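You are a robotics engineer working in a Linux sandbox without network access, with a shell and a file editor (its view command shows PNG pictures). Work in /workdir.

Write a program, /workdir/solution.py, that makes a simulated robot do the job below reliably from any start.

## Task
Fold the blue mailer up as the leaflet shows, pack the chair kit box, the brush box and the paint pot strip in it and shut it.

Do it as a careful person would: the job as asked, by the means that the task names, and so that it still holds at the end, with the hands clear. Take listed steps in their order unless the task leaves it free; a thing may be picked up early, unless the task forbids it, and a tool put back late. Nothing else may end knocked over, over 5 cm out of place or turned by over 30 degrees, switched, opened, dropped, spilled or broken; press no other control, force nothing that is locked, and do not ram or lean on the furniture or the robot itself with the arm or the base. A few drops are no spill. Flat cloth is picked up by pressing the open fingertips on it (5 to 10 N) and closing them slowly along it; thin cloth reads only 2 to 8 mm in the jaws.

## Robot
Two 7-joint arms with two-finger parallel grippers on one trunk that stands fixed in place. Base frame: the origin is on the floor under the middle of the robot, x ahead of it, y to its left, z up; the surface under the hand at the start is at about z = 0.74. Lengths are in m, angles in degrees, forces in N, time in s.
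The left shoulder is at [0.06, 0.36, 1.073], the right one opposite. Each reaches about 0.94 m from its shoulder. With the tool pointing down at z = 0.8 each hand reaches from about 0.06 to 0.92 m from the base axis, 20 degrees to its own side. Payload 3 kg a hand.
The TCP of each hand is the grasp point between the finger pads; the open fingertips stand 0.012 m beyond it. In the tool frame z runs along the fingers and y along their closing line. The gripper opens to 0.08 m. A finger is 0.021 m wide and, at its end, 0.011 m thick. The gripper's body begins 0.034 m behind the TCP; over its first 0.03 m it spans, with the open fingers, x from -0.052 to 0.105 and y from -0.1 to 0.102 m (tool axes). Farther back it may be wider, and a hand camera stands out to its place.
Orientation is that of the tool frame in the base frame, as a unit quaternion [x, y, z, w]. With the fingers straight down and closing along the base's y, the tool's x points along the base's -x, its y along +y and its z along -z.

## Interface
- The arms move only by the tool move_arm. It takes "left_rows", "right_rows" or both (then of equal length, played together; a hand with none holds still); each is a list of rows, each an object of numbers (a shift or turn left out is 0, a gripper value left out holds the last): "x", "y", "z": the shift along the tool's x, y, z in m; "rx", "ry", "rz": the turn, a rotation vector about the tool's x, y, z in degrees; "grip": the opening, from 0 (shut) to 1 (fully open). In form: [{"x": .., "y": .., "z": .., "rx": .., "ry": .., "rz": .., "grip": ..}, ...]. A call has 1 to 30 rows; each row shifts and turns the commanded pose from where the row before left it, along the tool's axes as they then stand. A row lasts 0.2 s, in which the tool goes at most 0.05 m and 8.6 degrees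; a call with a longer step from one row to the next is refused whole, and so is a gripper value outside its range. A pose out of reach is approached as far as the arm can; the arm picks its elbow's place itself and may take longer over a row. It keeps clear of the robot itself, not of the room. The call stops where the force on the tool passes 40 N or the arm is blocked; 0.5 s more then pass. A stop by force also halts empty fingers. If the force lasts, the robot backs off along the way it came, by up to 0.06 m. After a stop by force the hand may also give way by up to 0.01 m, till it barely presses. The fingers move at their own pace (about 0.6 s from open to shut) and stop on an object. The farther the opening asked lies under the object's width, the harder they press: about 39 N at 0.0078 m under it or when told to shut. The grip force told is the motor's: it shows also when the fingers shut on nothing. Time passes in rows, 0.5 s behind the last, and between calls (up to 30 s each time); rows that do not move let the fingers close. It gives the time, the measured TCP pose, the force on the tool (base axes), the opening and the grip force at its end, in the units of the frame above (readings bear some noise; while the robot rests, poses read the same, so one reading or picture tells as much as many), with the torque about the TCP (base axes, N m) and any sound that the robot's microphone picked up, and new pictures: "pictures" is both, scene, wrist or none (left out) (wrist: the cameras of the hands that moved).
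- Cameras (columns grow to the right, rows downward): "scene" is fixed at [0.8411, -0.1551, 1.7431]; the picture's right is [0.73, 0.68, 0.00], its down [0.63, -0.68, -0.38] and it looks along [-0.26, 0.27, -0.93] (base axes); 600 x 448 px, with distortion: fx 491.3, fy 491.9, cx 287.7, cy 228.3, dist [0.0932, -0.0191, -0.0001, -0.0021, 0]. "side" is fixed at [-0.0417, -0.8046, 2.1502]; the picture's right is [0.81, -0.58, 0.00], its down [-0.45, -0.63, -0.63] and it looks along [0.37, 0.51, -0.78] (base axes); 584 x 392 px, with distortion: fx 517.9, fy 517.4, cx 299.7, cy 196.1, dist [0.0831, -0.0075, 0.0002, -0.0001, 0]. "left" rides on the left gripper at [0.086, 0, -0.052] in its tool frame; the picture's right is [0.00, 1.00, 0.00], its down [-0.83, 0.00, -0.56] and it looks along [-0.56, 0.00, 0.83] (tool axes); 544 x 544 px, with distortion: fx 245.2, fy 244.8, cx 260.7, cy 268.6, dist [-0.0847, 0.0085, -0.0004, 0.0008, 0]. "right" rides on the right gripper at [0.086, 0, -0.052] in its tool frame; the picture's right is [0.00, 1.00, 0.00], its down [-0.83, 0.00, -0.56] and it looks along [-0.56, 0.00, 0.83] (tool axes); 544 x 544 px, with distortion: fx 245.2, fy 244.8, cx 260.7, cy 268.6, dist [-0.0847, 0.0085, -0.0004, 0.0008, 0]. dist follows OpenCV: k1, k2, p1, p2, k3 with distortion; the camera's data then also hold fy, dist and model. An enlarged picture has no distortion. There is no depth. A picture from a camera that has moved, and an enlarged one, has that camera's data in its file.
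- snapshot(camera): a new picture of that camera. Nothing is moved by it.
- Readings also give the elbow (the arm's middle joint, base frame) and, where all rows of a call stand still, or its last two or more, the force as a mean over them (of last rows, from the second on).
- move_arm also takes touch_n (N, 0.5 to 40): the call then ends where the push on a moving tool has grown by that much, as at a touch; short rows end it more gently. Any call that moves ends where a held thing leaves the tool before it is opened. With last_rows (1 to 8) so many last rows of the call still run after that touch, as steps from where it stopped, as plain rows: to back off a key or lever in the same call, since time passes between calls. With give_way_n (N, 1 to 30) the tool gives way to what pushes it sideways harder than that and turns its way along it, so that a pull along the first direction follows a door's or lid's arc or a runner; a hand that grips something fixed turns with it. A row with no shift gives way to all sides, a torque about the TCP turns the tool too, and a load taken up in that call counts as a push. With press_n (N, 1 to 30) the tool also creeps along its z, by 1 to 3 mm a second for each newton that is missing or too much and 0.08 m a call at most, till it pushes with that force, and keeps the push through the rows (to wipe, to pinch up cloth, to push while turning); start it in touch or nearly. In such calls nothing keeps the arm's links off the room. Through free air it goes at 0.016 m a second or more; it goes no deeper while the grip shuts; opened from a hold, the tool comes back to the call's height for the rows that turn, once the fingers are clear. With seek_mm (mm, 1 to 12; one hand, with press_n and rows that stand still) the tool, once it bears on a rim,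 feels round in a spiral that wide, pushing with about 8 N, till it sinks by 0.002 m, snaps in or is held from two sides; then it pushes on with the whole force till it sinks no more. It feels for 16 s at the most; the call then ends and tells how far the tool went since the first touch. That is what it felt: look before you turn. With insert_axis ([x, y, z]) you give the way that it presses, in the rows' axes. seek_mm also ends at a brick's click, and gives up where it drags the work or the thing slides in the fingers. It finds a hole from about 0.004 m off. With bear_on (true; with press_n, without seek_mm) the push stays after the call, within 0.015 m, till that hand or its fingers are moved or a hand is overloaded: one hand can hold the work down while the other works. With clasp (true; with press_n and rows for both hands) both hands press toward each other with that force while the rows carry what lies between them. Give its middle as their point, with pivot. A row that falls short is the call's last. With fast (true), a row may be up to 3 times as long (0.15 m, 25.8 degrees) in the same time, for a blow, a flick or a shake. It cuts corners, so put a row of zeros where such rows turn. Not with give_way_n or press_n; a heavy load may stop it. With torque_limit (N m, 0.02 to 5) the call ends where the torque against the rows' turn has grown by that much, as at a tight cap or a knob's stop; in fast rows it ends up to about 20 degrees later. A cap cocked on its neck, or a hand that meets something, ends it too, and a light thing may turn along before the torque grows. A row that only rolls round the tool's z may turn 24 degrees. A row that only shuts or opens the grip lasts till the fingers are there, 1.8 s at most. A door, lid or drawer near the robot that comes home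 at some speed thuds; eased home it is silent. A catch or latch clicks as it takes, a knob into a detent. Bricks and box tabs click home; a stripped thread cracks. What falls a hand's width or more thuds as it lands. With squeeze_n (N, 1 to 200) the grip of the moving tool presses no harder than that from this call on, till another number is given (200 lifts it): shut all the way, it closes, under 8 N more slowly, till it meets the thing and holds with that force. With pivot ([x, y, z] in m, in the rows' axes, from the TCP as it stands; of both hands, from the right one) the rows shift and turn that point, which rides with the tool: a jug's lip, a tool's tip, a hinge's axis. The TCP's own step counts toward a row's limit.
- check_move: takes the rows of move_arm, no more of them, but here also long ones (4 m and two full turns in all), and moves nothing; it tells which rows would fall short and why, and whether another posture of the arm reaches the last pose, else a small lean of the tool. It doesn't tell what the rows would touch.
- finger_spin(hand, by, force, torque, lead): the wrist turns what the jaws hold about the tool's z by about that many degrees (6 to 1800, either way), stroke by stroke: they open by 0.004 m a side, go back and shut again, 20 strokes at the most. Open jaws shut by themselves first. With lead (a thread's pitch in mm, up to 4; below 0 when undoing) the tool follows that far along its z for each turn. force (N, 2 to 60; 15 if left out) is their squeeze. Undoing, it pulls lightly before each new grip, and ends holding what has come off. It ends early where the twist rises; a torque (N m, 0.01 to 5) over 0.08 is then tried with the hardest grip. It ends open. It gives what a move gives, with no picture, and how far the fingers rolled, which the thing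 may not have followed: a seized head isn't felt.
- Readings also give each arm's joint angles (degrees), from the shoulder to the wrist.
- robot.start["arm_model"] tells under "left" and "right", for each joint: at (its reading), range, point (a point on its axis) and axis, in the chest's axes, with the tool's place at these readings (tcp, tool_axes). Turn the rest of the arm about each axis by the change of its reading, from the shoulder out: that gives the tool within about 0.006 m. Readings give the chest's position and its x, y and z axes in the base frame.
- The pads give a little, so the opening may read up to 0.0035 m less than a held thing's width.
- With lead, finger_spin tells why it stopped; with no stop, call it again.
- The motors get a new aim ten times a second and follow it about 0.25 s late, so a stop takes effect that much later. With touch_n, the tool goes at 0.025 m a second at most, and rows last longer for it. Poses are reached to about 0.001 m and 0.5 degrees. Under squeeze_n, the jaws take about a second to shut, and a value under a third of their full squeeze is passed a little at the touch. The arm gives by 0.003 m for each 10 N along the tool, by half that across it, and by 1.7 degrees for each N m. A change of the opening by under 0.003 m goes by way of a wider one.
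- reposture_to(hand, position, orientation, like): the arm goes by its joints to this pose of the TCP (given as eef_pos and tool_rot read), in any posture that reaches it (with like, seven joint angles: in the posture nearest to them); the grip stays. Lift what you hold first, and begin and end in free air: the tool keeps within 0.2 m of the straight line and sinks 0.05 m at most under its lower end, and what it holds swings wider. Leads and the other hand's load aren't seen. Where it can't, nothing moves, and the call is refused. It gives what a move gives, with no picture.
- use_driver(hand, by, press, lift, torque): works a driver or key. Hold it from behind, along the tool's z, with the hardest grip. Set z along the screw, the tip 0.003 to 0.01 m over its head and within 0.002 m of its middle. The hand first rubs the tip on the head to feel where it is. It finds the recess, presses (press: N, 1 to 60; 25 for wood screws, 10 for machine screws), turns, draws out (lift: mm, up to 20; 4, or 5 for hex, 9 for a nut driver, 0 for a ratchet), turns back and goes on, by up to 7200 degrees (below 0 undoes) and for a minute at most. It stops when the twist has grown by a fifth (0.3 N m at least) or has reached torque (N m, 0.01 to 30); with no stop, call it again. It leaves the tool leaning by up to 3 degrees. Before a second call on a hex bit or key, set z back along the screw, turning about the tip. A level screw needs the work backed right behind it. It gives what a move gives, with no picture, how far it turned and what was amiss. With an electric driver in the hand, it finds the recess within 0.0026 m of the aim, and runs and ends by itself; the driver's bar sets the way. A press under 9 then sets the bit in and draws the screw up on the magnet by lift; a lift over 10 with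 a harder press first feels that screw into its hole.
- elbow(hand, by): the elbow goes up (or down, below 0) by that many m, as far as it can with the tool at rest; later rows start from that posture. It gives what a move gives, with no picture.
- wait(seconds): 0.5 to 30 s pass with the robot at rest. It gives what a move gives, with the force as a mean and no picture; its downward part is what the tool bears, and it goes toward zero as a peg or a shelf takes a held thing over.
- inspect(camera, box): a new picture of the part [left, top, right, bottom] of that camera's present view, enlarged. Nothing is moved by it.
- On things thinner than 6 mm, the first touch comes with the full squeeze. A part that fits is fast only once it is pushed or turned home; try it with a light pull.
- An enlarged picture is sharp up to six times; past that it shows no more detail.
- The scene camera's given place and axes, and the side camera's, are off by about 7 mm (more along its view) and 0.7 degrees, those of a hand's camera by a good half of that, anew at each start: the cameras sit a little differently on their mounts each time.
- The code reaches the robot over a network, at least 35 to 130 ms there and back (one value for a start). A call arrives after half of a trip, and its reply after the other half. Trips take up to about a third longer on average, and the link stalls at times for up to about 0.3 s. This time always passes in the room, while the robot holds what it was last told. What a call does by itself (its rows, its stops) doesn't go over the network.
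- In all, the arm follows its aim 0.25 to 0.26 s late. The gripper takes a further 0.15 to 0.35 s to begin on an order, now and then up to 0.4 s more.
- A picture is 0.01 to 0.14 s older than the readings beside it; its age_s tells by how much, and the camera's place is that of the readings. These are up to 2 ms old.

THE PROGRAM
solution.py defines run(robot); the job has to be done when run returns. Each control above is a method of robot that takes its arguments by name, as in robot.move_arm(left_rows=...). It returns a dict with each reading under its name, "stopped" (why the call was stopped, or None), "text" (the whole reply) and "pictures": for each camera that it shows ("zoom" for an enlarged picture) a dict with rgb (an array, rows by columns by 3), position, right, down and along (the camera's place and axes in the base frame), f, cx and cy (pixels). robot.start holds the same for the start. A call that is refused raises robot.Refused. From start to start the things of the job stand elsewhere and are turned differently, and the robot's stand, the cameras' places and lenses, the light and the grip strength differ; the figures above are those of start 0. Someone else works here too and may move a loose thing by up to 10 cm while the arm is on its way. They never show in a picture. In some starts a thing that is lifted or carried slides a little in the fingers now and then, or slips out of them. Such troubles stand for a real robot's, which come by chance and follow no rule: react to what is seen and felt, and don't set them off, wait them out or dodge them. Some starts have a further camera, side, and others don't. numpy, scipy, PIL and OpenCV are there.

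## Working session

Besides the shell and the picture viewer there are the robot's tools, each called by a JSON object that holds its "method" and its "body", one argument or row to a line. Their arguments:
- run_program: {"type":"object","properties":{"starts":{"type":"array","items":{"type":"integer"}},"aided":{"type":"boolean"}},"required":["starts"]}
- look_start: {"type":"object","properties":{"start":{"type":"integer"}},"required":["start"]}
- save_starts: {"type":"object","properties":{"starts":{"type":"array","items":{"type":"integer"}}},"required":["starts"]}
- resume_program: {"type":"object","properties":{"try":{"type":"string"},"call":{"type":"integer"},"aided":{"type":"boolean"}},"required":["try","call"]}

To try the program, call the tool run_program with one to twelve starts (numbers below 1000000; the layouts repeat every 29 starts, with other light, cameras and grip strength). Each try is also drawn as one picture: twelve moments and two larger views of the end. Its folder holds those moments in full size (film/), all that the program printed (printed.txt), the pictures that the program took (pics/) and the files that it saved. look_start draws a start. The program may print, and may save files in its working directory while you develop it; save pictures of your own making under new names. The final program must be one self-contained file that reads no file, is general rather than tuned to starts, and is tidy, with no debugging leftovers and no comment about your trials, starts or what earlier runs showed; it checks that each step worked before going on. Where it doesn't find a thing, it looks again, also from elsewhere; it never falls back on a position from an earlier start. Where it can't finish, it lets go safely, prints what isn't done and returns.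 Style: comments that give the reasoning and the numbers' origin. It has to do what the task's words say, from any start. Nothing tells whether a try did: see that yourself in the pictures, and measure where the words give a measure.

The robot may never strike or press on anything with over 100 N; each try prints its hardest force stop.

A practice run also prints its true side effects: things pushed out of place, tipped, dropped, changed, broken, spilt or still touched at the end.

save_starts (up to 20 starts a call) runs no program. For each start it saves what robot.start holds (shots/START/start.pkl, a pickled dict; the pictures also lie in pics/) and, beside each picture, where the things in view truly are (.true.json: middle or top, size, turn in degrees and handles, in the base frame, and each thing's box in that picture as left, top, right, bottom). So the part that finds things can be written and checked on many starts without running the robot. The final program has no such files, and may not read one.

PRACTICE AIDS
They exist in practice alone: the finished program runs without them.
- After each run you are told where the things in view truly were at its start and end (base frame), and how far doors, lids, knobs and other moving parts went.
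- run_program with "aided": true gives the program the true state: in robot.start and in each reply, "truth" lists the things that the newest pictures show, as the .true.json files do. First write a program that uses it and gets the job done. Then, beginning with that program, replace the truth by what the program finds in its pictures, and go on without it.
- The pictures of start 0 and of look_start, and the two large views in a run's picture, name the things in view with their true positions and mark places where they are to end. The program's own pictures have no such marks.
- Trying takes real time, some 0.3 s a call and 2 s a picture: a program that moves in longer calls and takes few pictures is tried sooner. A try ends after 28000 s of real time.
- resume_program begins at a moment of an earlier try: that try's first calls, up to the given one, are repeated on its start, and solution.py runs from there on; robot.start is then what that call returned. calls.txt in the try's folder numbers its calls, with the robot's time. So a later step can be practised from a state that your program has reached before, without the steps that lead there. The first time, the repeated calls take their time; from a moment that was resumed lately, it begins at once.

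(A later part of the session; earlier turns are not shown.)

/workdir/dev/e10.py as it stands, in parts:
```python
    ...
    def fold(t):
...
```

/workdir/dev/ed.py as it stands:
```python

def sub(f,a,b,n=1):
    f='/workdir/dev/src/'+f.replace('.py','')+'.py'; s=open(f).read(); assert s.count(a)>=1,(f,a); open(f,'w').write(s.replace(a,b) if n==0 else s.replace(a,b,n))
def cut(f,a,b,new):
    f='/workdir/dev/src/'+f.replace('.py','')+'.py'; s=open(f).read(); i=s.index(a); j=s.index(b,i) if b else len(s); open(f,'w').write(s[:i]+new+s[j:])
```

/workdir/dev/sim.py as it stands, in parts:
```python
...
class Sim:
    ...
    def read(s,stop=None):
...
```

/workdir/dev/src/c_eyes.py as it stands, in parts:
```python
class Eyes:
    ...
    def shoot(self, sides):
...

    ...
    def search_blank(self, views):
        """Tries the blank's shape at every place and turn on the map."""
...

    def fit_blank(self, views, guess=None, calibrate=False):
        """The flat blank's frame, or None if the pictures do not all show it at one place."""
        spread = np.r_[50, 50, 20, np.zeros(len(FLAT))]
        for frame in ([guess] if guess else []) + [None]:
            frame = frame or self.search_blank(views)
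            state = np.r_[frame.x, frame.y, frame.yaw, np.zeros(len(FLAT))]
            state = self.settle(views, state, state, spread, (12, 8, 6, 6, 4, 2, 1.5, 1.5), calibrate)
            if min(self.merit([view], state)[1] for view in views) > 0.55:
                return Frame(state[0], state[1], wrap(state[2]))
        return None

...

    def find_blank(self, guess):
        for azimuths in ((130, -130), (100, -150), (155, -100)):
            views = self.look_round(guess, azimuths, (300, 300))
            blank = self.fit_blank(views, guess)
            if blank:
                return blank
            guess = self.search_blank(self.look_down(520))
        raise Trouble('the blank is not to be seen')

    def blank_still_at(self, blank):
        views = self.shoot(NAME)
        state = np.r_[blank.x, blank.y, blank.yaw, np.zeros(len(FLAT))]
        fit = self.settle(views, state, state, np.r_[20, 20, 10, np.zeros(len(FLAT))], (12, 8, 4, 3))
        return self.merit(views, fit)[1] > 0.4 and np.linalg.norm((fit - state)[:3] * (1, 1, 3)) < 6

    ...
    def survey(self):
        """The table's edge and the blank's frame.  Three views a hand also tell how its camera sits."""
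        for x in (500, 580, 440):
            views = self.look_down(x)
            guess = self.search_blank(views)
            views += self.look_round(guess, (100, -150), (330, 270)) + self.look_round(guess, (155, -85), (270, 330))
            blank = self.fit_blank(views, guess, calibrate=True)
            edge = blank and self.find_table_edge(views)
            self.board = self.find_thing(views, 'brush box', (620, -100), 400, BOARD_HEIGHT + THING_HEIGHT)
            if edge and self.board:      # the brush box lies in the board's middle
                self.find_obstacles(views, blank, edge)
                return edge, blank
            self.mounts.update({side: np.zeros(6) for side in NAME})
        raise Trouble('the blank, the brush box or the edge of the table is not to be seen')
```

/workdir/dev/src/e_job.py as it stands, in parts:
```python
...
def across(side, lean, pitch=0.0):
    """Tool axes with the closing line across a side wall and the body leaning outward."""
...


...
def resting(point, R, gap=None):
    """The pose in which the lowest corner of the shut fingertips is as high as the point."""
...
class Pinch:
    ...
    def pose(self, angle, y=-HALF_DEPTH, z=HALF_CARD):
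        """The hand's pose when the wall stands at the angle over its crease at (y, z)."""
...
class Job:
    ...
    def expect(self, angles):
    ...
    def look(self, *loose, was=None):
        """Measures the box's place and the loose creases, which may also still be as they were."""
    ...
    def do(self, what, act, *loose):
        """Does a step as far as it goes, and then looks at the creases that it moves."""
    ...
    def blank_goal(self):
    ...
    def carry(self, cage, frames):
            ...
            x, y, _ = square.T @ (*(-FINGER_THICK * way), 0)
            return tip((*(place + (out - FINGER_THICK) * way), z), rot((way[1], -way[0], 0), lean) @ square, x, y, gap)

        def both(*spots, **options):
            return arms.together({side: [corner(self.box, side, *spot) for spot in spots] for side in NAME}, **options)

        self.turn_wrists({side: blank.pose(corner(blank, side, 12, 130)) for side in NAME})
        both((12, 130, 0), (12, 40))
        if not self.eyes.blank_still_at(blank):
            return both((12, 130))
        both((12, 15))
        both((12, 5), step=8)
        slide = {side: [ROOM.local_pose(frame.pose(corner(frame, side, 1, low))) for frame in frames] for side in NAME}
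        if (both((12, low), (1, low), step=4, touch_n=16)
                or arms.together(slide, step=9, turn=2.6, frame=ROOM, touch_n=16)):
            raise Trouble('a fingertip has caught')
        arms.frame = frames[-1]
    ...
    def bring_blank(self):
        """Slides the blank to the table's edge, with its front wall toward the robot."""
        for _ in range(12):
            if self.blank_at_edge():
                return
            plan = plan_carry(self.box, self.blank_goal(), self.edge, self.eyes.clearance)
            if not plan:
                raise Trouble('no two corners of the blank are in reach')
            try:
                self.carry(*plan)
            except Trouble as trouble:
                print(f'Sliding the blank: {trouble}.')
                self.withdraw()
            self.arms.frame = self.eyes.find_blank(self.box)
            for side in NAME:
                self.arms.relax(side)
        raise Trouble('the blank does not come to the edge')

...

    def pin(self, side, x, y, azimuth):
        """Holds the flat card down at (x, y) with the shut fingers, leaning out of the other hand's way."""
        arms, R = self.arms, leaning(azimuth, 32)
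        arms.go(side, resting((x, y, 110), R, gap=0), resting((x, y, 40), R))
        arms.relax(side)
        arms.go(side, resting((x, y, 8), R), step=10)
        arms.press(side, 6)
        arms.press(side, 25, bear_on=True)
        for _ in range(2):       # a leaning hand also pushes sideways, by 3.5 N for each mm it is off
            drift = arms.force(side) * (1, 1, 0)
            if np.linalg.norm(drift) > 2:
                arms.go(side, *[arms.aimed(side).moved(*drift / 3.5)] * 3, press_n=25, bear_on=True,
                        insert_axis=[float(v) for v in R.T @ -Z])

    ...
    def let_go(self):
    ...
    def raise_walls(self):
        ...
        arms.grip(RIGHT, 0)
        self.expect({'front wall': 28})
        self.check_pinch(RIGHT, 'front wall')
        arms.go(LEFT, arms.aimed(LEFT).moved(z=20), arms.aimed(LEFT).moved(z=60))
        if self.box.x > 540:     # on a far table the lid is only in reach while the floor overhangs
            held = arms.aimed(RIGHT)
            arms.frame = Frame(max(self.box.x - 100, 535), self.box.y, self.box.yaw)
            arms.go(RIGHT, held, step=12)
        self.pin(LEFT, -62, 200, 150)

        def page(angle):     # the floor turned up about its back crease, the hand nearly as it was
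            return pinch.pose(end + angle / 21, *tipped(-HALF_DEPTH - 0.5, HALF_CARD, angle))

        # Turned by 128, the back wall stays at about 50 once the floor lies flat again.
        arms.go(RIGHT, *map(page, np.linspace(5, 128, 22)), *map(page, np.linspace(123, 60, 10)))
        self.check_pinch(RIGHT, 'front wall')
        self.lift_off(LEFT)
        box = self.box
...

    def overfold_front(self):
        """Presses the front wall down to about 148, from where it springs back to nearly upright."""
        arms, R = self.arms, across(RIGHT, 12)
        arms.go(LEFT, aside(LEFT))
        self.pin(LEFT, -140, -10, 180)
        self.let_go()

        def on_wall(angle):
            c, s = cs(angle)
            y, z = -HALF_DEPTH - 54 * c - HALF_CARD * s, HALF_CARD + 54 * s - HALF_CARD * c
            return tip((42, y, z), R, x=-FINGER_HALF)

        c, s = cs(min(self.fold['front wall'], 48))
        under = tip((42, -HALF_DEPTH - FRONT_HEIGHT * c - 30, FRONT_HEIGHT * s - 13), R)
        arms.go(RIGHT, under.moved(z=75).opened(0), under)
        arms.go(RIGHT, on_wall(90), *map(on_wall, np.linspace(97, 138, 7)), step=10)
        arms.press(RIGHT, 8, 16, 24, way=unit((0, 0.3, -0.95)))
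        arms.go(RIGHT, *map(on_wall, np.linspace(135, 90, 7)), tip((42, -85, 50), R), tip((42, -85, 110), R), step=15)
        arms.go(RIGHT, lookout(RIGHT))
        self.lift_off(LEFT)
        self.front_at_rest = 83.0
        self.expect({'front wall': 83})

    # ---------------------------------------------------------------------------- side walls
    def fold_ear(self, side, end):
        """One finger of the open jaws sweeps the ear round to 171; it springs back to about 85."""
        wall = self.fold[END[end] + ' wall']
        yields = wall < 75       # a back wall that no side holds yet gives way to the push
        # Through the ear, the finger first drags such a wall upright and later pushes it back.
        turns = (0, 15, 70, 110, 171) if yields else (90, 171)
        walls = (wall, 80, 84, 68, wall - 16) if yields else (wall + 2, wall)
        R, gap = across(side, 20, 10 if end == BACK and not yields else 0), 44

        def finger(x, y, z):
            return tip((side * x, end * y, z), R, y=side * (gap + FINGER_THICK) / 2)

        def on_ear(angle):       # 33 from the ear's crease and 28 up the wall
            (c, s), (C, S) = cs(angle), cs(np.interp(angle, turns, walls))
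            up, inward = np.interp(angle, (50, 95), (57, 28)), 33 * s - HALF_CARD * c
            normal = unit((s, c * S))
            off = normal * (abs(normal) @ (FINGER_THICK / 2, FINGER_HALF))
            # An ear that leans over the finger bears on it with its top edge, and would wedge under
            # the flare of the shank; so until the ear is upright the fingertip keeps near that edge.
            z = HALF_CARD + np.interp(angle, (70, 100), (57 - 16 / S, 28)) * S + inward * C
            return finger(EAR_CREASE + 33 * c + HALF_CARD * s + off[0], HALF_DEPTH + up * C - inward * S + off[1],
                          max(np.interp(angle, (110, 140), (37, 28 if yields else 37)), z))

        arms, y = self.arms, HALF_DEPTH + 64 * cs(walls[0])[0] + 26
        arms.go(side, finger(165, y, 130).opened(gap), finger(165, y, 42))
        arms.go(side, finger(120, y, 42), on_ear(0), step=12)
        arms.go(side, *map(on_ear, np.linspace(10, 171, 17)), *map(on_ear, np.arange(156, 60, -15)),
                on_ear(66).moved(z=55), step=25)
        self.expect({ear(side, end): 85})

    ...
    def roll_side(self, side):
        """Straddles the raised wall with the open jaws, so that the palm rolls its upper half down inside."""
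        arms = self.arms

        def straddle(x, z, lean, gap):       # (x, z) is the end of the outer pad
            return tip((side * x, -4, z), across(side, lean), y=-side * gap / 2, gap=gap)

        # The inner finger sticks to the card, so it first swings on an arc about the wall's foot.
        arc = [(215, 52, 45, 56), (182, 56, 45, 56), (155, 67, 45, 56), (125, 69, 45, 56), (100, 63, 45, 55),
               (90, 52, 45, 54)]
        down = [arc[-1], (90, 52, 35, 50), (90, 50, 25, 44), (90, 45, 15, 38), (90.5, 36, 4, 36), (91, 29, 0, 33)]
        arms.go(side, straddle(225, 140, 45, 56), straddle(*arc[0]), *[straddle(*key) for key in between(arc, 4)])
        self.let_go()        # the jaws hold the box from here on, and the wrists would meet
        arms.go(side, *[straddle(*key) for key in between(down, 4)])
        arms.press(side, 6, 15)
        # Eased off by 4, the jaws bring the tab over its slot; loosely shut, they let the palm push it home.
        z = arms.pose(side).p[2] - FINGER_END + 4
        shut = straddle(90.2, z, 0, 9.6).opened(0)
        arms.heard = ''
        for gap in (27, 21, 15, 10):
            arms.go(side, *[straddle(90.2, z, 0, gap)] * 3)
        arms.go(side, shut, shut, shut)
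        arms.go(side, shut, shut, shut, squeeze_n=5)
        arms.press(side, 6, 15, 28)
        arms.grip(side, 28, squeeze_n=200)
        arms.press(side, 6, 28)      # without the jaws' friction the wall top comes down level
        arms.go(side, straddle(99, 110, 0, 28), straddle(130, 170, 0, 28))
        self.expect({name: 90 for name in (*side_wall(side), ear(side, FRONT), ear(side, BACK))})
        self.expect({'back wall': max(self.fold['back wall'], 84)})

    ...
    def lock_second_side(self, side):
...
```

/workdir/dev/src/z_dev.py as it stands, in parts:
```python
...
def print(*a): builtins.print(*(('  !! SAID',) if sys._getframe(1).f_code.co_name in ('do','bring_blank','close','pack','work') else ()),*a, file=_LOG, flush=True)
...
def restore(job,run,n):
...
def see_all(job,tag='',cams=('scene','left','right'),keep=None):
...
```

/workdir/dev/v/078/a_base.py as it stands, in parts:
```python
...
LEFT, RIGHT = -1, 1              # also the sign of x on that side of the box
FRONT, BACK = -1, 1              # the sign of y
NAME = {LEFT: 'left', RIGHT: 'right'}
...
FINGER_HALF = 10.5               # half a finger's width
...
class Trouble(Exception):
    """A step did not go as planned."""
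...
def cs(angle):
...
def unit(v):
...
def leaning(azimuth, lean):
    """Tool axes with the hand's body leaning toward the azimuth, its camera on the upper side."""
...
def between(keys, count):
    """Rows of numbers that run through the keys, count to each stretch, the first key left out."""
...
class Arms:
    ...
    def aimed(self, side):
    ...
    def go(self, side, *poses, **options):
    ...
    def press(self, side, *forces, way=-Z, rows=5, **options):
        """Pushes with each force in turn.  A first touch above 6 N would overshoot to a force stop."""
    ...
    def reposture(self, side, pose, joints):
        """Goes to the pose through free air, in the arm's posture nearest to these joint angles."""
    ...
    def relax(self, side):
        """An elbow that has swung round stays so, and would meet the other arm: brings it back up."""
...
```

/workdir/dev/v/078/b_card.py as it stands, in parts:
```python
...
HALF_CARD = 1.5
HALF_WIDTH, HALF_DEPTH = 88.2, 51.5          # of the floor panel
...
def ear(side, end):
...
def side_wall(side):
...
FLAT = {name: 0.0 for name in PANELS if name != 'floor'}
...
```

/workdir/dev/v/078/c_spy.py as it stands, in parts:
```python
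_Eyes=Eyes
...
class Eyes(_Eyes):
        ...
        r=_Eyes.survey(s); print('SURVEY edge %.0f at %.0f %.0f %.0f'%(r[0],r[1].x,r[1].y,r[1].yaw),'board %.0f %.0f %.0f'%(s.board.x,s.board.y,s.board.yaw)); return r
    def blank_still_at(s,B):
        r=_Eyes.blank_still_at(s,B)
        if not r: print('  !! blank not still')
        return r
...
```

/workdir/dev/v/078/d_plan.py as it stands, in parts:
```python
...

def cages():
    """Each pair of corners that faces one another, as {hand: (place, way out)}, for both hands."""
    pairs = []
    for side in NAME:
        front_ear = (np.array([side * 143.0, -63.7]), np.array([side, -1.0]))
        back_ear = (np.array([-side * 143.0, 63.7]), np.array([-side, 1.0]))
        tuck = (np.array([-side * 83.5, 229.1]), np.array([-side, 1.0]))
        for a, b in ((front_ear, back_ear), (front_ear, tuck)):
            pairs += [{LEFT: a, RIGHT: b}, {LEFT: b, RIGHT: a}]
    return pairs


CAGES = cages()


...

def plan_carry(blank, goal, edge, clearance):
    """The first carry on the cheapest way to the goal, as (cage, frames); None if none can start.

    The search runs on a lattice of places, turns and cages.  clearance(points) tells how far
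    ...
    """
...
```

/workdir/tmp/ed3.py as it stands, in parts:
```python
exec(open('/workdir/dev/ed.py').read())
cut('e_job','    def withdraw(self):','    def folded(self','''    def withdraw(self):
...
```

```bash
cd /workdir; sed -n 190,250p runs/079_start59/log.txt | cut -c1-220; echo; for d in runs/07[567]_*; do echo -n "$(basename $d) "; grep -E "roll_side L" $d/log.txt | sed -n 1,5p | sed -E 's/#[0-9]+ roll_side L//; s/ q\[.*//' | awk '{printf "%s %s | ", $2,$3}'; echo; done
```

```text
#186 raise_side L[-265.2,-28.1,57.8] F[1,0,0] g0.2 q[-16,28,-3,130,58,61,24]
#187 raise_side R[58.5,-16.4,95.3] F[1,0,0] g2.7 q[33,37,2,103,49,54,-84]
#188 raise_side L[-198.8,-5.9,82.7] F[-3,0,1] g0.2 q[-11,24,1,132,63,57,29]
#189 raise_side L[-165.7,-21.8,88.6] F[0,1,-1] g0.2 q[-9,21,3,136,66,55,29] R[57.3,-51.3,58.4] F[1,0,1] g2.8 q[37,34,9,118,68,18,-111]
#190 bear_down R[57.6,-51.1,57.8] F[2,1,4] g2.8 q[37,34,9,118,68,17,-111]
#191 bear_down R[57.5,-51.1,57.8] F[3,-1,9] g2.8 q[37,34,9,118,68,17,-111]
#192 raise_side L[-91.0,-12.0,102.5] F[-1,0,0] g0.2 q[-4,20,8,135,72,50,33]
#193 raise_side L[-65.8,-10.7,81.7] F[0,0,5] g0.2 q[-2,23,10,134,76,48,31]
#194 raise_side L[-226.5,-11.3,148.3] F[0,0,0] g0.2 q[-13,15,-1,133,56,64,35]
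#195 raise_side L[-240.1,-20.5,229.6] F[0,-1,0] g0.2 q[-10,-3,2,139,32,53,-30]
#196 look L[-140.5,-21.6,293.7] F[0,1,-1] g80.1 q[0,-15,7,144,23,44,-71]
LOOK 15 fit_box: BW=83 FW=90 LBE=78 LFE=85 L=-53 RBE=89 RFE=89 RIW=92 ROW=90 RWT=88 | 544 130 -90.0
FIT 1s 543 130 -89.7 err [-0.9  0.   0.3] FW=88(90) BW=82(83) L=-54(-53) TF=51 LOW=44 LWT=29 LIW=24
#198 roll_side L[-91.6,-3.4,94.5] F[-3,-1,7] g54.4 q[-1,20,7,134,69,46,-53]
#199 roll_side L[-80.3,-3.0,80.3] F[-1,0,1] g54.5 q[0,23,8,133,71,45,-55]
#200 let_go R[57.8,-58.8,56.9] F[1,2,2] g2.8 q[35,34,15,119,78,8,-123]
#201 let_go R[57.7,-58.8,55.7] F[0,0,0] g31.8 q[35,34,15,119,78,8,-124]
#202 let_go R[140.1,-20.4,295.8] F[0,0,0] g31.8 q[45,2,-9,127,13,38,-37]
#203 roll_side L[-67.2,-0.2,65.9] F[1,1,2] g43.5 q[32,23,-11,135,26,22,-3]
  !! stopped in row 18 (left hand): the force on the tool passed its limit at 42 N (the readings are from after the stop); the commanded pose is now the measured one
  !! SAID Trying to lock the left wall: stopped in row 18 (left hand): the force on the tool passed its limit at 42 N (the readings are from after the stop); the commanded pose is now the measured one.
#204 withdraw L[-68.4,-0.7,65.9] F[0,-1,0] g40.1 q[32,23,-12,135,26,22,-2]
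#205 withdraw L[-73.8,-1.8,200.1] F[-1,0,0] g39.5 q[35,3,-18,136,10,39,10]
#206 withdraw R[141.3,-19.5,296.0] F[0,0,0] g31.8 q[45,2,-9,127,13,38,-37]
#207 do L[-240.0,-20.1,231.3] F[1,0,1] g39.5 q[22,-4,-30,140,29,52,-28] R[240.1,-20.4,231.3] F[1,0,0] g31.8 q[38,2,-13,136,39,39,-6]
#208 look L[-140.8,-21.3,294.7] F[0,1,0] g79.8 q[32,-16,-24,144,10,42,-61] R[139.0,-21.6,295.7] F[0,0,0] g80.0 q[42,1,-6,127,13,37,-37]
LOOK 16 fit_box: LIW=55 LWT=40 L=-51 RBE=89 RFE=89 RIW=92 ROW=90 RWT=87 TF=47 | 544 107 -93.0
FIT 25s 543 107 -92.6 err [-1.   0.4  0.4] FW=88 BW=84 L=-52(-51) TF=51(47) LOW=49 LWT=60(40) LIW=30(55)
#211 hold R[77.5,-56.7,93.0] F[-1,-1,0] g48.0 q[36,25,9,127,72,17,-113]
#212 hold R[57.5,-53.8,58.5] F[1,-1,1] g48.0 q[36,32,11,121,74,14,-116]
#213 hold R[57.6,-53.7,58.9] F[1,1,1] g2.9 q[35,32,11,121,75,14,-117]
#214 hold R[58.1,-51.3,58.8] F[0,0,1] g2.9 q[36,32,10,121,72,16,-113]
#215 bear_down R[58.2,-51.3,58.6] F[-1,1,3] g2.9 q[36,32,10,121,72,16,-113]
#216 bear_down R[58.2,-51.2,58.6] F[3,-1,8] g2.9 q[36,32,10,121,72,16,-113]
#217 make_room R[59.0,-51.7,58.4] F[1,0,4] g2.9 q[35,32,10,121,72,16,-113]
#218 make_room R[60.1,-52.4,58.4] F[2,0,7] g2.9 q[37,34,9,119,68,17,-110]
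#219 bear_down R[60.1,-52.4,58.4] F[0,0,5] g2.9 q[37,34,9,119,68,18,-110]
#220 bear_down R[60.1,-52.3,58.4] F[1,-2,9] g2.9 q[37,34,9,119,68,17,-111]
#221 roll_side L[-95.2,-2.3,95.3] F[-10,-2,14] g55.4 q[30,22,-25,133,76,55,-56]
#222 roll_side L[-90.0,-1.1,88.9] F[-18,-5,28] g53.3 q[31,23,-24,132,77,54,-56]
#223 let_go R[62.0,-58.7,58.0] F[11,-2,6] g2.9 q[34,34,15,119,80,8,-124]
#224 let_go R[57.7,-59.3,56.0] F[0,0,0] g31.5 q[34,35,15,119,79,8,-124]
#225 let_go R[141.2,-20.7,295.3] F[-1,0,-1] g31.5 q[45,1,-9,127,13,38,-36]
#226 roll_side L[-75.9,-1.7,45.6] F[-1,0,12] g32.5 q[59,32,-36,132,44,28,-13]
#227 roll_side L[-75.6,-1.6,46.5] F[-1,1,6] g32.8 q[59,32,-36,132,44,28,-13]
#228 roll_side L[-75.7,-1.3,45.3] F[-2,0,14] g32.4 q[59,32,-36,132,44,27,-13]
#229 roll_side L[-77.2,-5.2,48.2] F[0,-1,1] g26.9 q[60,32,-38,133,42,28,-12]
#230 roll_side L[-79.8,-4.3,48.5] F[1,-1,1] g20.8 q[60,32,-37,133,43,27,-13]
#231 roll_side L[-82.6,-3.8,48.8] F[0,-1,1] g15.3 q[59,31,-37,133,43,28,-13]
#232 roll_side L[-84.8,-4.5,49.8] F[0,-1,1] g10.0 q[59,31,-37,133,43,27,-13]
#233 roll_side L[-84.7,-4.5,49.9] F[0,0,1] g2.3 q[59,31,-37,133,42,27,-13]
#234 roll_side L[-84.8,-4.4,49.4] F[0,-1,1] g3.0 q[59,31,-37,133,43,27,-13]
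#235 roll_side L[-84.8,-4.3,42.1] F[-1,-2,8] g3.0 q[58,32,-36,133,44,27,-14]
#236 roll_side L[-84.8,-4.1,41.6] F[-1,-4,14] g3.0 q[58,32,-36,133,44,26,-14]
#237 roll_side L[-85.1,-3.8,40.8] F[-2,-9,28] g3.0 q[57,32,-35,133,44,26,-14]
#238 roll_side L[-85.2,-3.7,42.1] F[-1,-1,1] g27.8 q[58,32,-35,133,44,26,-14]
#239 roll_side L[-85.2,-3.3,41.7] F[0,-2,5] g27.8 q[57,32,-35,133,44,27,-14]
#240 roll_side L[-83.4,-3.1,33.1] F[0,-4,20] g27.8 q[56,34,-34,132,45,26,-15]
#241 roll_side L[-117.4,-4.7,180.3] F[1,1,0] g27.8 q[64,7,-51,138,9,38,7]
#242 look L[-140.6,-21.3,294.4] F[0,-1,0] g80.1 q[65,-27,-57,144,-13,42,-45] R[140.3,-21.5,294.7] F[-1,0,-1] g79.9 q[45,1,-9,127,13,37,-36]
#243 look L[-140.8,-21.2,294.5] F[0,0,0] g80.1 q[52,-21,-45,144,-1,41,-53]

075_start35 F[-2,0,0] g55.1 | F[-1,0,0] g54.5 | F[0,-1,2] g31.3 | F[-1,-1,5] g32.7 | F[2,-3,16] g32.7 | 
075_start37 F[0,0,-1] g55.3 | F[-1,0,0] g54.2 | F[1,0,0] g31.9 | F[0,1,3] g33.6 | F[0,-4,15] g33.6 | 
075_start40 F[-1,0,0] g55.2 | F[-1,-1,0] g54.4 | F[0,0,0] g33.4 | F[0,-2,6] g33.4 | F[-1,-3,15] g33.2 | 
075_start53 F[-2,1,0] g55.7 | F[-1,0,0] g54.0 | F[1,1,1] g33.4 | F[0,0,5] g33.5 | F[1,-3,15] g32.9 | 
075_start54 F[0,0,0] g55.4 | F[0,1,0] g54.2 | F[-1,1,1] g32.3 | F[-1,-1,4] g32.3 | F[-1,-6,14] g32.4 | 
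075_start56 
076_start29 F[0,0,1] g55.8 | F[-1,1,1] g53.9 | F[0,0,0] g32.6 | F[0,-1,4] g32.9 | F[0,-5,14] g32.8 | 
076_start30 F[0,-1,-1] g55.2 | F[-1,0,0] g54.5 | F[0,-1,1] g33.3 | F[1,-1,4] g33.2 | F[0,-2,17] g33.3 | 
076_start31 F[-2,-2,10] g54.2 | F[-1,0,-1] g59.3 | F[0,0,0] g33.3 | F[0,0,4] g33.3 | F[-1,-3,16] g33.2 | 
076_start32 
076_start33 F[-1,0,0] g54.9 | F[-1,-1,0] g54.5 | F[-1,2,2] g33.1 | F[0,-1,4] g33.1 | F[0,-4,16] g33.1 | 
076_start34 F[0,1,0] g55.7 | F[0,-1,1] g53.9 | F[0,0,-1] g31.7 | F[0,-2,4] g33.2 | F[0,-1,14] g32.6 | 
076_start36 F[0,0,0] g55.6 | F[0,0,-1] g64.4 | F[0,0,0] g32.8 | F[-1,-1,4] g32.9 | F[0,-4,14] g32.9 | 
076_start38 F[0,-1,0] g56.2 | F[-1,0,0] g54.3 | F[0,1,1] g32.6 | F[0,0,4] g32.6 | F[0,-3,14] g33.0 | 
076_start39 F[-1,-1,1] g54.8 | F[-1,0,0] g54.0 | F[-1,0,1] g33.2 | F[-1,0,4] g33.2 | F[0,-5,16] g33.3 | 
076_start41 F[0,0,-1] g55.5 | F[-1,0,-1] g54.3 | F[1,1,0] g32.7 | F[1,1,3] g32.7 | F[-1,-2,16] g33.2 | 
076_start42 F[-1,1,-1] g55.7 | F[0,0,0] g54.3 | F[0,0,-1] g31.1 | F[-1,-1,4] g32.6 | F[0,-4,15] g32.6 | 
076_start85 F[-1,0,0] g56.1 | F[-1,-1,0] g53.9 | F[1,0,1] g32.9 | F[0,0,3] g32.9 | F[0,-6,15] g33.4 | 
077_start32 F[-1,0,0] g55.6 | F[0,0,1] g54.2 | F[0,1,0] g31.5 | F[0,0,5] g32.8 | F[0,-2,15] g32.8 | 
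077_start42 F[-1,0,0] g55.8 | F[0,1,0] g54.2 | F[-1,-1,1] g32.8 | F[-1,-1,4] g32.7 | F[0,-6,18] g32.8 | 
077_start43 F[0,0,0] g55.1 | F[0,0,0] g54.2 | F[1,0,0] g32.3 | F[-1,-1,5] g32.4 | F[-1,-4,14] g32.6 | 
077_start44 F[-1,0,0] g55.4 | F[-2,1,1] g54.0 | F[0,0,0] g33.0 | F[0,-1,3] g33.0 | F[1,-2,13] g33.0 | 
077_start45 F[0,0,1] g55.2 | F[-1,0,0] g54.1 | F[-1,-1,0] g32.7 | F[0,0,4] g32.6 | F[0,-4,14] g32.7 | 
077_start46 F[0,-1,1] g55.2 | F[-2,1,-1] g54.6 | F[0,1,2] g32.4 | F[0,0,2] g32.3 | F[-2,-4,15] g32.6 | 
077_start47 F[-1,-1,0] g55.8 | F[0,1,1] g53.9 | F[0,0,0] g32.0 | F[0,0,4] g32.6 | F[0,-4,17] g32.4 | 
077_start48 F[0,0,0] g55.6 | F[-3,2,0] g54.3 | F[1,-1,1] g30.9 | F[-1,-1,5] g33.6 | F[0,-3,16] g33.6 | 
077_start49 F[0,1,1] g55.3 | F[-1,0,0] g54.0 | F[0,0,0] g33.0 | F[-1,0,2] g33.3 | F[-3,-2,15] g33.3 | 
077_start50 F[0,-1,1] g55.5 | F[0,1,1] g54.6 | F[-1,0,0] g32.4 | F[1,-2,5] g32.9 | F[0,-4,14] g33.0 | 
077_start51 F[0,0,0] g55.5 | F[-1,0,0] g54.4 | F[0,0,1] g33.4 | F[-1,1,3] g32.7 | F[1,-4,14] g32.7 | 
077_start52 F[0,0,0] g54.8 | F[-1,1,0] g55.2 | F[0,0,1] g33.0 | F[0,1,3] g33.0 | F[-1,-1,15] g32.9 | 
```

```bash
cd /workdir; ls runs/078_start57; grep -n "press_n" runs/078_start57/calls.txt | sed -n 10,24p | cut -c1-330; for d in runs/07[5679]_*; do echo -n "$(basename $d) "; grep -E "overfold_front R" $d/log.txt | sed -n 3,5p | sed -E 's/#[0-9]+ overfold_front R//; s/ q\[.*//' | awk '{printf "%s %s | ", $1,$2}'; echo; done
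```

```text
calls.txt
film
film.png
pics
printed.txt
solution.py
075_start35 [43.6,-21.3,48.4] F[0,-3,5] | [43.3,-18.9,45.3] F[4,-4,12] | [43.7,-16.2,41.6] F[7,-7,21] | 
075_start37 [43.7,-20.9,49.3] F[0,-4,6] | [43.6,-18.1,46.1] F[2,-3,12] | [43.7,-15.7,42.7] F[5,-6,18] | 
075_start40 [45.4,-21.3,49.2] F[-1,-3,5] | [45.5,-18.6,45.7] F[1,-3,12] | [45.4,-15.8,42.2] F[3,-6,19] | 
075_start53 [45.0,-21.0,49.3] F[0,-2,5] | [45.0,-18.3,46.1] F[1,-3,12] | [44.9,-15.8,42.4] F[3,-3,21] | 
075_start54 [44.2,-20.9,48.4] F[-1,-3,5] | [43.8,-18.4,45.1] F[0,-4,13] | [44.2,-16.0,41.8] F[4,-5,20] | 
075_start56 [44.2,-21.5,50.4] F[0,-2,6] | [44.0,-18.4,47.1] F[1,-2,12] | [44.0,-15.3,43.1] F[3,-5,20] | 
076_start29 [45.0,-19.0,48.9] F[0,-2,6] | [45.1,-16.2,45.6] F[2,-2,12] | [44.7,-13.7,42.0] F[5,-4,21] | 
076_start30 [44.4,-21.3,48.7] F[3,-3,6] | [44.0,-18.6,45.7] F[3,-5,11] | [44.4,-16.3,42.1] F[5,-6,19] | 
076_start31 [44.5,-22.3,48.9] F[0,-4,5] | [44.4,-19.6,45.7] F[2,-5,11] | [44.3,-17.2,42.4] F[3,-6,19] | 
076_start32 [44.6,-21.9,49.9] F[0,-3,5] | [44.4,-18.7,46.3] F[2,-4,11] | [44.6,-16.4,42.9] F[4,-7,19] | 
076_start33 [44.7,-20.1,50.1] F[0,-1,6] | [44.4,-17.3,46.6] F[1,-2,14] | [44.7,-14.5,43.0] F[3,-4,19] | 
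076_start34 [45.7,-20.4,49.7] F[1,-3,5] | [45.7,-17.4,46.3] F[2,-5,12] | [45.6,-14.7,42.6] F[4,-5,20] | 
076_start36 [45.5,-22.1,49.3] F[0,-2,6] | [45.5,-19.2,46.0] F[1,-4,12] | [45.5,-17.1,42.5] F[5,-6,20] | 
076_start38 [45.9,-20.0,49.7] F[-2,-4,5] | [45.6,-17.1,45.9] F[3,-5,12] | [45.6,-14.5,42.4] F[5,-6,18] | 
076_start39 [45.3,-22.1,49.6] F[-2,-2,6] | [45.4,-19.3,46.4] F[1,-3,13] | [45.4,-16.8,42.5] F[3,-4,21] | 
076_start41 [43.6,-21.2,49.3] F[0,-2,5] | [43.5,-18.6,45.8] F[1,-4,13] | [43.5,-16.1,42.2] F[5,-6,21] | 
076_start42 [44.2,-21.1,49.3] F[0,-2,6] | [44.1,-18.4,45.8] F[2,-3,12] | [44.1,-15.8,42.4] F[4,-4,20] | 
076_start85 [43.9,-21.7,49.5] F[0,-2,6] | [43.9,-18.6,46.2] F[1,-3,13] | [43.9,-16.0,42.7] F[4,-6,19] | 
077_start32 [44.2,-20.9,50.0] F[0,-2,5] | [44.5,-18.2,46.8] F[2,-4,12] | [44.3,-15.8,43.1] F[3,-5,19] | 
077_start42 [44.7,-21.1,49.7] F[1,-2,8] | [44.8,-18.6,46.6] F[2,-4,12] | [44.7,-16.0,43.0] F[4,-4,20] | 
077_start43 [44.6,-21.2,49.4] F[0,-2,5] | [44.7,-18.5,46.3] F[2,-3,12] | [44.5,-15.8,42.6] F[5,-6,20] | 
077_start44 [43.9,-20.8,49.8] F[-1,-3,5] | [44.0,-18.1,46.4] F[1,-4,12] | [44.0,-15.4,42.9] F[3,-8,20] | 
077_start45 [43.7,-22.0,48.8] F[0,-2,6] | [43.8,-19.4,45.8] F[2,-4,11] | [43.9,-17.0,42.4] F[4,-5,20] | 
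077_start46 [44.5,-21.5,50.0] F[-1,-3,6] | [44.4,-18.4,46.5] F[2,-4,12] | [44.2,-16.2,43.3] F[5,-6,19] | 
077_start47 [43.0,-20.5,50.3] F[-1,-2,5] | [43.1,-17.5,46.8] F[0,-4,13] | [42.9,-14.7,43.0] F[4,-6,20] | 
077_start48 [43.4,-22.3,49.3] F[-1,-2,6] | [43.4,-19.2,45.5] F[1,-3,12] | [43.4,-16.5,42.1] F[3,-5,18] | 
077_start49 [44.9,-21.5,48.6] F[0,-2,6] | [44.6,-18.7,45.1] F[1,-3,13] | [44.8,-16.3,41.6] F[4,-5,20] | 
077_start50 [44.0,-20.8,49.7] F[-2,-1,5] | [43.9,-17.9,46.4] F[-1,-2,13] | [43.8,-15.5,42.9] F[2,-4,21] | 
077_start51 [44.3,-20.2,48.8] F[1,-3,5] | [44.2,-17.4,45.5] F[1,-4,12] | [44.3,-14.9,42.0] F[1,-5,19] | 
077_start52 [45.1,-21.2,49.9] F[1,-1,5] | [45.0,-18.3,46.5] F[2,-3,12] | [45.0,-15.8,42.6] F[5,-6,20] | 
079_start57 [43.6,-21.9,47.4] F[-2,-2,6] | [43.7,-19.5,44.3] F[-1,-3,13] | [43.7,-17.2,41.1] F[2,-7,20] | 
079_start59 [43.6,-20.5,49.7] F[0,-1,6] | [43.6,-17.5,46.1] F[2,-3,11] | [43.5,-15.0,42.8] F[3,-4,20] | 
079_start64 
```

```bash
cd /workdir; python3 - <<'P'
exec(open('/workdir/dev/ed.py').read())
# --- roll
cut('e_job',"        # The inner finger sticks to the card, so it first swings","        arms.press(side, 6, 15)\n",'''        def rolling(keys, count):        # the jaws would flutter at steps of under 3
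            return [straddle(x, z, lean, 4 * round(gap / 4)) for x, z, lean, gap in between(keys, count)]

        # The inner finger sticks to the card, so it first swings on an arc about the wall's foot.  The outer
        # one keeps low: it lifts a wall whose upper half is already curled out of the inner one's way.
        arc = [(237, 40, 40, 80), (204, 44, 40, 80), (172, 47, 45, 80), (142, 47, 45, 80), (118, 43, 45, 80),
               (90, 52, 45, 56), (90, 36, 40, 56)]
        down = [arc[-1], (90, 38, 27, 44), (90, 37, 15, 36), (90.5, 35, 4, 36), (91, 29, 0, 32)]
        arms.go(side, straddle(245, 130, 40, 80), straddle(*arc[0]), *rolling(arc[:5], 4))
        arms.go(side, *rolling(arc[4:], 6))
        self.let_go()        # with the upper half past level the jaws hold the box, and the wrists would meet
        arms.go(side, *rolling(down, 4))
''')
# --- front wall
cut('e_job',"    def overfold_front(self):","        arms, R = self.arms, across(RIGHT, 12)",'''    def overfold_front(self):
        """Presses the front wall down to over 150, from where it springs back to nearly upright.

        A side wall only locks over a front wall that stands at 81 or more.
        """
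''')
sub('e_job',"""        arms.press(RIGHT, 8, 16, 24, way=unit((0, 0.3, -0.95)))
""","""        way, crease = unit((0, 0.3, -0.95)), resting((42, -HALF_DEPTH - FINGER_HALF, HALF_CARD), R)
        arms.press(RIGHT, 8, 16, way=way)
        for _ in range(7):
            arms.press(RIGHT, 25, way=way, rows=3)
            _, y, z = arms.pose(RIGHT).p - crease.p
            if np.degrees(np.arctan2(z - HALF_CARD, -y)) > 153:
                break
""")
sub('e_job',"""        self.front_at_rest = 83.0
        self.expect({'front wall': 83})
""","""        self.front_at_rest = 86.0
        self.expect({'front wall': 86, **{ear(side, FRONT): -14 for side in NAME}})      # the table bent these back
""")
sub('e_job',"arms, y = self.arms, HALF_DEPTH + 64 * cs(walls[0])[0] + 26","arms, y = self.arms, HALF_DEPTH + 64 * cs(walls[0])[0] + (38 if end == FRONT else 26)")
# --- elbow
sub('e_job','''    def pin(self, side, x, y, azimuth):
        """Holds the flat card down at (x, y) with the shut fingers, leaning out of the other hand's way."""
        arms, R = self.arms, leaning(azimuth, 32)
        arms.go(side, resting((x, y, 110), R, gap=0), resting((x, y, 40), R))
        arms.relax(side)
''','''    def pin(self, side, x, y, azimuth, joints=None):
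        """Holds the flat card down at (x, y) with the shut fingers, leaning out of the other hand's way."""
        arms, R = self.arms, leaning(azimuth, 32)
        arms.go(side, resting((x, y, 110), R, gap=0))
        if joints:
            arms.reposture(side, arms.aimed(side), joints)
        else:
            arms.relax(side)
        arms.go(side, resting((x, y, 40), R))
''')
sub('e_job',"""        self.pin(LEFT, -62, 200, 150)
""","""        self.pin(LEFT, -62, 200, 150, joints=(-25, 52, 30, 86, 10, 55, 55))      # elbow out, clear of the right wrist
""")
# --- blank with folds
sub('c_eyes','''    def fit_blank(self, views, guess=None, calibrate=False):
        """The flat blank's frame, or None if the pictures do not all show it at one place."""
        spread = np.r_[50, 50, 20, np.zeros(len(FLAT))]
        for frame in ([guess] if guess else []) + [None]:
            frame = frame or self.search_blank(views)
            state = np.r_[frame.x, frame.y, frame.yaw, np.zeros(len(FLAT))]
''','''    def fit_blank(self, views, guess, fold, calibrate=False):
        """The frame of the blank, flat or nearly so; None if the pictures do not all show it at one place."""
        angles = np.array(list(fold.values()))
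        spread = np.r_[50, 50, 20, 8 * (angles != 0)]
        for frame in (guess, None):
            frame = frame or self.search_blank(views)
            state = np.r_[frame.x, frame.y, frame.yaw, angles]
''')
sub('c_eyes',"def find_blank(self, guess):","def find_blank(self, guess, fold):")
sub('c_eyes',"blank = self.fit_blank(views, guess)\n","blank = self.fit_blank(views, guess, fold)\n")
sub('c_eyes',"blank = self.fit_blank(views, guess, calibrate=True)","blank = self.fit_blank(views, guess, FLAT, calibrate=True)")
sub('c_eyes','''    def blank_still_at(self, blank):
        views = self.shoot(NAME)
        state = np.r_[blank.x, blank.y, blank.yaw, np.zeros(len(FLAT))]
''','''    def blank_still_at(self, blank, fold):
        views = self.shoot(NAME)
        state = np.r_[blank.x, blank.y, blank.yaw, list(fold.values())]
''')
sub('e_job',"self.eyes.blank_still_at(blank)","self.eyes.blank_still_at(blank, self.fold)")
sub('e_job',"self.eyes.find_blank(self.box)","self.eyes.find_blank(self.box, self.fold)")
sub('c_spy',"def blank_still_at(s,B):\n        r=_Eyes.blank_still_at(s,B)","def blank_still_at(s,B,f):\n        r=_Eyes.blank_still_at(s,B,f)")
sub('d_plan','''def cages():
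    """Each pair of corners that faces one another, as {hand: (place, way out)}, for both hands."""
''','''def cages_on_table(fold):
    """Each pair of corners that faces one another, as {hand: (place, way out)}, for both hands."""
''')
sub('d_plan','''        for a, b in ((front_ear, back_ear), (front_ear, tuck)):
            pairs += [{LEFT: a, RIGHT: b}, {LEFT: b, RIGHT: a}]
    return pairs


CAGES = cages()
''','''        for far in [back_ear] + [tuck] * (fold['back wall'] < 5):        # a creased back wall lifts the tuck
            pairs += [{LEFT: front_ear, RIGHT: far}, {LEFT: far, RIGHT: front_ear}]
    return pairs
''')
sub('d_plan',"def plan_carry(blank, goal, edge, clearance):","def plan_carry(blank, goal, cages, edge, clearance):")
sub('d_plan',"CAGES","cages",0)
sub('e_job',"plan_carry(self.box, self.blank_goal(), self.edge,","plan_carry(self.box, self.blank_goal(), cages_on_table(self.fold), self.edge,")
P
python3 - <<'P'
import numpy as np
for y,z in ((-16.1,42.6),(-15.9,39.5),(-14.2,36.8),(-15.2,40.3)):
    print(np.degrees(np.arctan2(z-15.5-1.5,-(y+62))), 180-np.degrees(np.arctan((z-15.5)/(y+62)))-1.6)
P
grep -n "cages" /workdir/dev/src/*.py
```

```text
150.85009715021263 147.84180527527533
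153.98441199091414 150.8981822060173
157.49939460514884 154.38192724434037
153.53297401301703 150.48023357189138
/workdir/dev/src/d_plan.py:8:def cages_on_table(fold):
/workdir/dev/src/d_plan.py:36:def plan_carry(blank, goal, cages, edge, clearance):
/workdir/dev/src/d_plan.py:39:    The search runs on a lattice of places, turns and cages.  clearance(points) tells how far
/workdir/dev/src/d_plan.py:60:    for cage in cages:
/workdir/dev/src/d_plan.py:77:    for shift in range(1, len(cages)):
/workdir/dev/src/d_plan.py:83:                             for side, (place, way) in cage.items()) for cage in cages])
/workdir/dev/src/d_plan.py:100:    return cages[cage], frames
/workdir/dev/src/e_job.py:210:            plan = plan_carry(self.box, self.blank_goal(), cages_on_table(self.fold), self.edge, self.eyes.clearance)
```

```bash
cd /workdir; python3 - <<'P'
exec(open('/workdir/dev/ed.py').read())
sub('e_job',"            if np.degrees(np.arctan2(z - HALF_CARD, -y)) > 153:\n","            if np.degrees(np.arctan2(z, y)) < 28:        # the fingertips' lower edge, as seen from the crease\n")
sub('d_plan',"for far in [back_ear] + [tuck] * (fold['back wall'] < 5):        # a creased back wall lifts the tuck","for far in (back_ear, tuck) if fold['back wall'] < 5 else (back_ear,):       # a creased wall lifts the tuck")
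P
cat > dev/src/m.py <<'E'
def MAIN(job):
    # curled-chain test on the left side: roll without locking, look, then the real lock
    restore(job,'079_start59',197); arms=job.arms; side=LEFT
    job.look('back wall','lid',*side_wall(side))
    real=arms.press
    def press(s,*f,**k):
        if f==(6,15): see_all(job,'down',keep='L[OWIBF]|FW|BW'); raise Trouble('on purpose')
        return real(s,*f,**k)
    arms.press=press
    lg=job.let_go
    def let_go():
        if sys._getframe(1).f_code.co_name=='roll_side': see_all(job,'before let go',keep='L[OWIBF]|FW|BW')
        lg()
        if sys._getframe(1).f_code.co_name=='roll_side': see_all(job,'after let go',keep='L[OWIBF]|FW|BW')
    job.let_go=let_go
    job.do('x',lambda: job.lock_second_side(side),'back wall','lid',*side_wall(side))
    job.do('x',lambda: job.lock_second_side(side),'back wall','lid',*side_wall(side))
    del arms.press
    job.do('x',lambda: job.lock_second_side(side),'back wall','lid',*side_wall(side))
    see_all(job,'end')
E
dev/build vision m.py | head
```

```text
(no output)
```

{"method": "resume_program", "body": {
  "try": "079_start59",
  "call": 197,
  "aided": true
}}

```text
start 59: the program ran to its end; ended at 538 s after 34 calls; force stops 0; side effects: none; picture: runs/084_start59/film.png
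truly, at the start (base frame, m): blue mailer middle [0.521, 0.128, 0.741], turned -21.0 degrees; chair kit box middle [0.447, -0.168, 0.76], turned -99.0 degrees; blue mailer inside top [0.522, 0.131, 0.743], turned -21.0 degrees; brush box middle [0.531, -0.181, 0.76], turned -99.0 degrees; paint pot strip middle [0.605, -0.193, 0.76], turned -99.0 degrees; packing board middle [0.531, -0.181, 0.746], turned -99.0 degrees; blue mailer left back ear middle [0.45, 0.244, 0.741], turned to 0.0 degrees (shut 90.0, open 0.0); blue mailer back wall middle [0.551, 0.207, 0.741], turned to -0.0 degrees (shut 90.0, open 0.0); blue mailer left outer wall middle [0.407, 0.171, 0.741], turned to -0.0 degrees (shut 90.0, open 0.0); blue mailer left lid wing middle [0.486, 0.321, 0.741], turned to 0.0 degrees (shut 90.0, open 0.0); blue mailer left wall top middle [0.372, 0.185, 0.741], turned to -0.0 degrees (shut 90.0, open 0.0); blue mailer lid middle [0.581, 0.285, 0.741], turned to -0.0 degrees (shut 90.0, open 0.0); blue mailer left inner wall middle [0.339, 0.198, 0.741], turned to -0.0 degrees (shut 90.0, open 0.0); blue mailer left front ear middle [0.39, 0.088, 0.741], turned to -0.0 degrees (shut 90.0, open 0.0); blue mailer front wall middle [0.49, 0.049, 0.741], turned to 0.0 degrees (shut 90.0, open 0.0); blue mailer right back ear middle [0.651, 0.167, 0.741], turned to 0.0 degrees (shut 90.0, open 0.0)
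truly, at the end (base frame, m): blue mailer middle [0.463, 0.33, 0.781], turned -120.0 degrees; chair kit box middle [0.447, -0.168, 0.76], turned -99.0 degrees; blue mailer inside top [0.466, 0.328, 0.779], turned -120.0 degrees; brush box middle [0.531, -0.181, 0.76], turned -99.0 degrees; paint pot strip middle [0.605, -0.193, 0.76], turned -99.0 degrees; blue mailer front wall middle [0.456, 0.334, 0.846], turned to 83.0 degrees (shut 90.0, open 0.0); blue mailer right wall top middle [0.466, 0.229, 0.823], turned to 82.6 degrees (shut 90.0, open 0.0); blue mailer left inner wall middle [0.575, 0.394, 0.832], turned to 31.8 degrees (shut 90.0, open 0.0); blue mailer right front ear middle [0.426, 0.253, 0.829], turned to 89.4 degrees (shut 90.0, open 0.0); blue mailer left front ear middle [0.513, 0.401, 0.829], turned to 85.1 degrees (shut 90.0, open 0.0); blue mailer right inner wall middle [0.446, 0.245, 0.803], turned to 96.7 degrees (shut 90.0, open 0.0); blue mailer right outer wall middle [0.441, 0.24, 0.802], turned to 89.6 degrees (shut 90.0, open 0.0); blue mailer left wall top middle [0.566, 0.423, 0.814], turned to 48.8 degrees (shut 90.0, open 0.0); blue mailer lid middle [0.581, 0.261, 0.758], turned to -49.6 degrees (shut 90.0, open 0.0); blue mailer left outer wall middle [0.536, 0.416, 0.797], turned to 47.9 degrees (shut 90.0, open 0.0); blue mailer left back ear middle [0.549, 0.383, 0.776], turned to 79.2 degrees (shut 90.0, open 0.0)
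truly, parts that move: blue mailer left back ear turns from 90 (shut) to 0 (open) degrees: 0 at the start, 0 to 90 on the way, 79.2 at the end; blue mailer back wall turns from 90 (shut) to 0 (open) degrees: -0 at the start, -0 to 82.4 on the way, 82.4 at the end; blue mailer left outer wall turns from 90 (shut) to 0 (open) degrees: -0 at the start, -0 to 90.3 on the way, 47.9 at the end; blue mailer left lid wing turns from 90 (shut) to 0 (open) degrees: 0 at the start, -1.3 to 0 on the way, -1.3 at the end; blue mailer left wall top turns from 90 (shut) to 0 (open) degrees: -0 at the start, -0 to 88.2 on the way, 48.8 at the end; blue mailer lid turns from 90 (shut) to 0 (open) degrees: -0 at the start, -52 to -0 on the way, -49.6 at the end; blue mailer left inner wall turns from 90 (shut) to 0 (open) degrees: -0 at the start, -0 to 63 on the way, 31.8 at the end; blue mailer left front ear turns from 90 (shut) to 0 (open) degrees: -0 at the start, -0 to 90 on the way, 85.1 at the end
```

```bash
cd /workdir; cut -c1-200 runs/084_start59/log.txt; tail -30 runs/084_start59/calls.txt | cut -c1-150
```

```text
#198 look L[-139.6,-21.0,297.4] F[0,0,0] g80.0 q[-44,-23,50,141,41,52,-83]
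#199 look L[-140.4,-21.3,297.1] F[0,0,0] g80.0 q[-3,-15,10,143,24,45,-71]
LOOK 198 fit_box: BW=82 FW=90 LBE=78 LFE=86 LOW=46 L=-52 RBE=89 RIW=97 ROW=90 RWT=83 | 545 131 -90.0
FIT 1s 544 131 -89.5 err [-1.1 -0.3  0.5] FW=88(90) BW=82(82) L=-53(-52) TF=51 LOW=46(46) LWT=27 LIW=16
#201 roll_side L[-97.6,-2.8,80.4] F[0,0,0] g80.0 q[-3,23,8,133,70,45,-56]
#202 roll_side L[-76.6,-4.6,63.9] F[0,1,1] g56.0 q[0,24,10,133,70,38,-52]
SEE before let go BW=82 FW=90 LBE=90 LFE=90 LIW=14 LOW=90 LWT=74 | 545 131 -90.0
#206 let_go R[57.8,-57.7,56.6] F[0,0,1] g3.0 q[33,35,16,119,78,8,-124]
#207 let_go R[58.2,-58.1,55.1] F[0,0,1] g31.8 q[34,35,15,119,76,8,-122]
#208 let_go R[139.9,-21.8,293.8] F[1,1,1] g31.8 q[44,2,-8,127,13,37,-37]
SEE after let go BW=82 FW=83 LBE=89 LFE=89 LIW=14 LOW=89 LWT=75 | 544 130 -89.0
#212 roll_side L[-74.5,-3.4,41.6] F[0,0,2] g32.4 q[37,27,-16,134,21,21,3]
SEE down BW=82 FW=83 LBE=90 LFE=89 LIW=63 LOW=89 LWT=88 | 544 130 -90.0
  !! SAID Trying to x: on purpose.
#216 withdraw L[-74.4,-3.5,41.5] F[1,-1,2] g32.4 q[37,27,-16,134,21,21,3]
#217 withdraw L[-74.9,-4.1,200.9] F[-1,0,0] g32.9 q[43,4,-25,136,2,41,17]
#218 withdraw R[139.7,-21.6,293.8] F[-2,0,0] g31.8 q[44,2,-8,127,13,37,-37]
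#219 do L[-241.1,-18.3,229.4] F[0,0,-1] g33.1 q[30,-4,-38,139,28,52,-27] R[240.1,-20.7,230.7] F[-1,1,-1] g31.8 q[37,2,-13,135,39,39,-6]
#220 look L[-139.8,-21.9,293.9] F[1,0,0] g80.2 q[40,-18,-32,144,6,41,-58] R[140.2,-23.2,295.5] F[-1,0,-1] g80.1 q[42,1,-6,127,13,37,-37]
  !! heard: thud
#221 look L[-139.8,-21.9,293.9] F[0,0,0] g80.2 q[40,-18,-32,144,6,41,-58]
LOOK 199 fit_box: BW=82 FW=83 LBE=79 LFE=85 LIW=32 LOW=48 LWT=49 RFE=89 RIW=97 ROW=90 RWT=83 | 463 330 -120.0 tilt 52
  !! FIT none 46s
#224 look L[-147.3,-57.5,323.9] F[0,-1,1] g80.2 q[33,-27,-25,149,0,44,-43] R[150.0,-58.4,323.8] F[0,-1,0] g80.1 q[42,-6,-4,132,6,39,-21]
#225 look L[-147.0,-57.4,323.8] F[-1,0,0] g80.2 q[22,-26,-14,149,7,45,-49]
LOOK 200 fit_box: BW=82 FW=83 LBE=79 LFE=85 LIW=32 LOW=48 LWT=49 RFE=89 RIW=97 ROW=90 RWT=83 | 463 330 -120.0 tilt 52
  !! FIT none 46s
#228 look L[-136.2,15.5,314.6] F[0,-1,0] g80.2 q[27,-8,-19,132,9,52,-73] R[134.4,16.2,314.9] F[-1,1,0] g80.1 q[40,8,-6,112,10,52,-49]
LOOK 201 fit_box: FW=83 LBE=79 LFE=85 LIW=32 LOW=48 LWT=49 L=-50 RFE=89 RIW=97 ROW=90 RWT=83 | 463 330 -120.0 tilt 52
  !! FIT none 47s
FAIL Trouble('the box is not to be seen') [('do', 1123), ('look', 1091)]
END FW=83 LBE=79 LFE=85 LIW=32 LOW=48 LWT=49 L=-50 RFE=89 RIW=97 ROW=90 RWT=83 | 463 330 -120.0 tilt 52
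202 422.0 s move_arm
203 422.1 s snapshot
204 422.2 s snapshot
205 422.2 s snapshot
206 423.0 s move_arm
207 424.2 s move_arm
208 427.0 s move_arm
209 427.1 s snapshot
210 427.2 s snapshot
211 427.2 s snapshot
212 431.0 s move_arm
213 431.1 s snapshot
214 431.2 s snapshot
215 431.3 s snapshot
216 432.1 s move_arm
217 434.4 s move_arm
218 435.2 s move_arm
219 437.8 s move_arm
220 441.1 s move_arm
221 442.0 s elbow
222 442.0 s snapshot
223 442.2 s snapshot
224 473.9 s move_arm
225 475.1 s elbow
226 475.1 s snapshot
227 475.3 s snapshot
228 507.6 s move_arm
229 507.6 s snapshot
230 507.8 s snapshot
231 537.9 s snapshot
```

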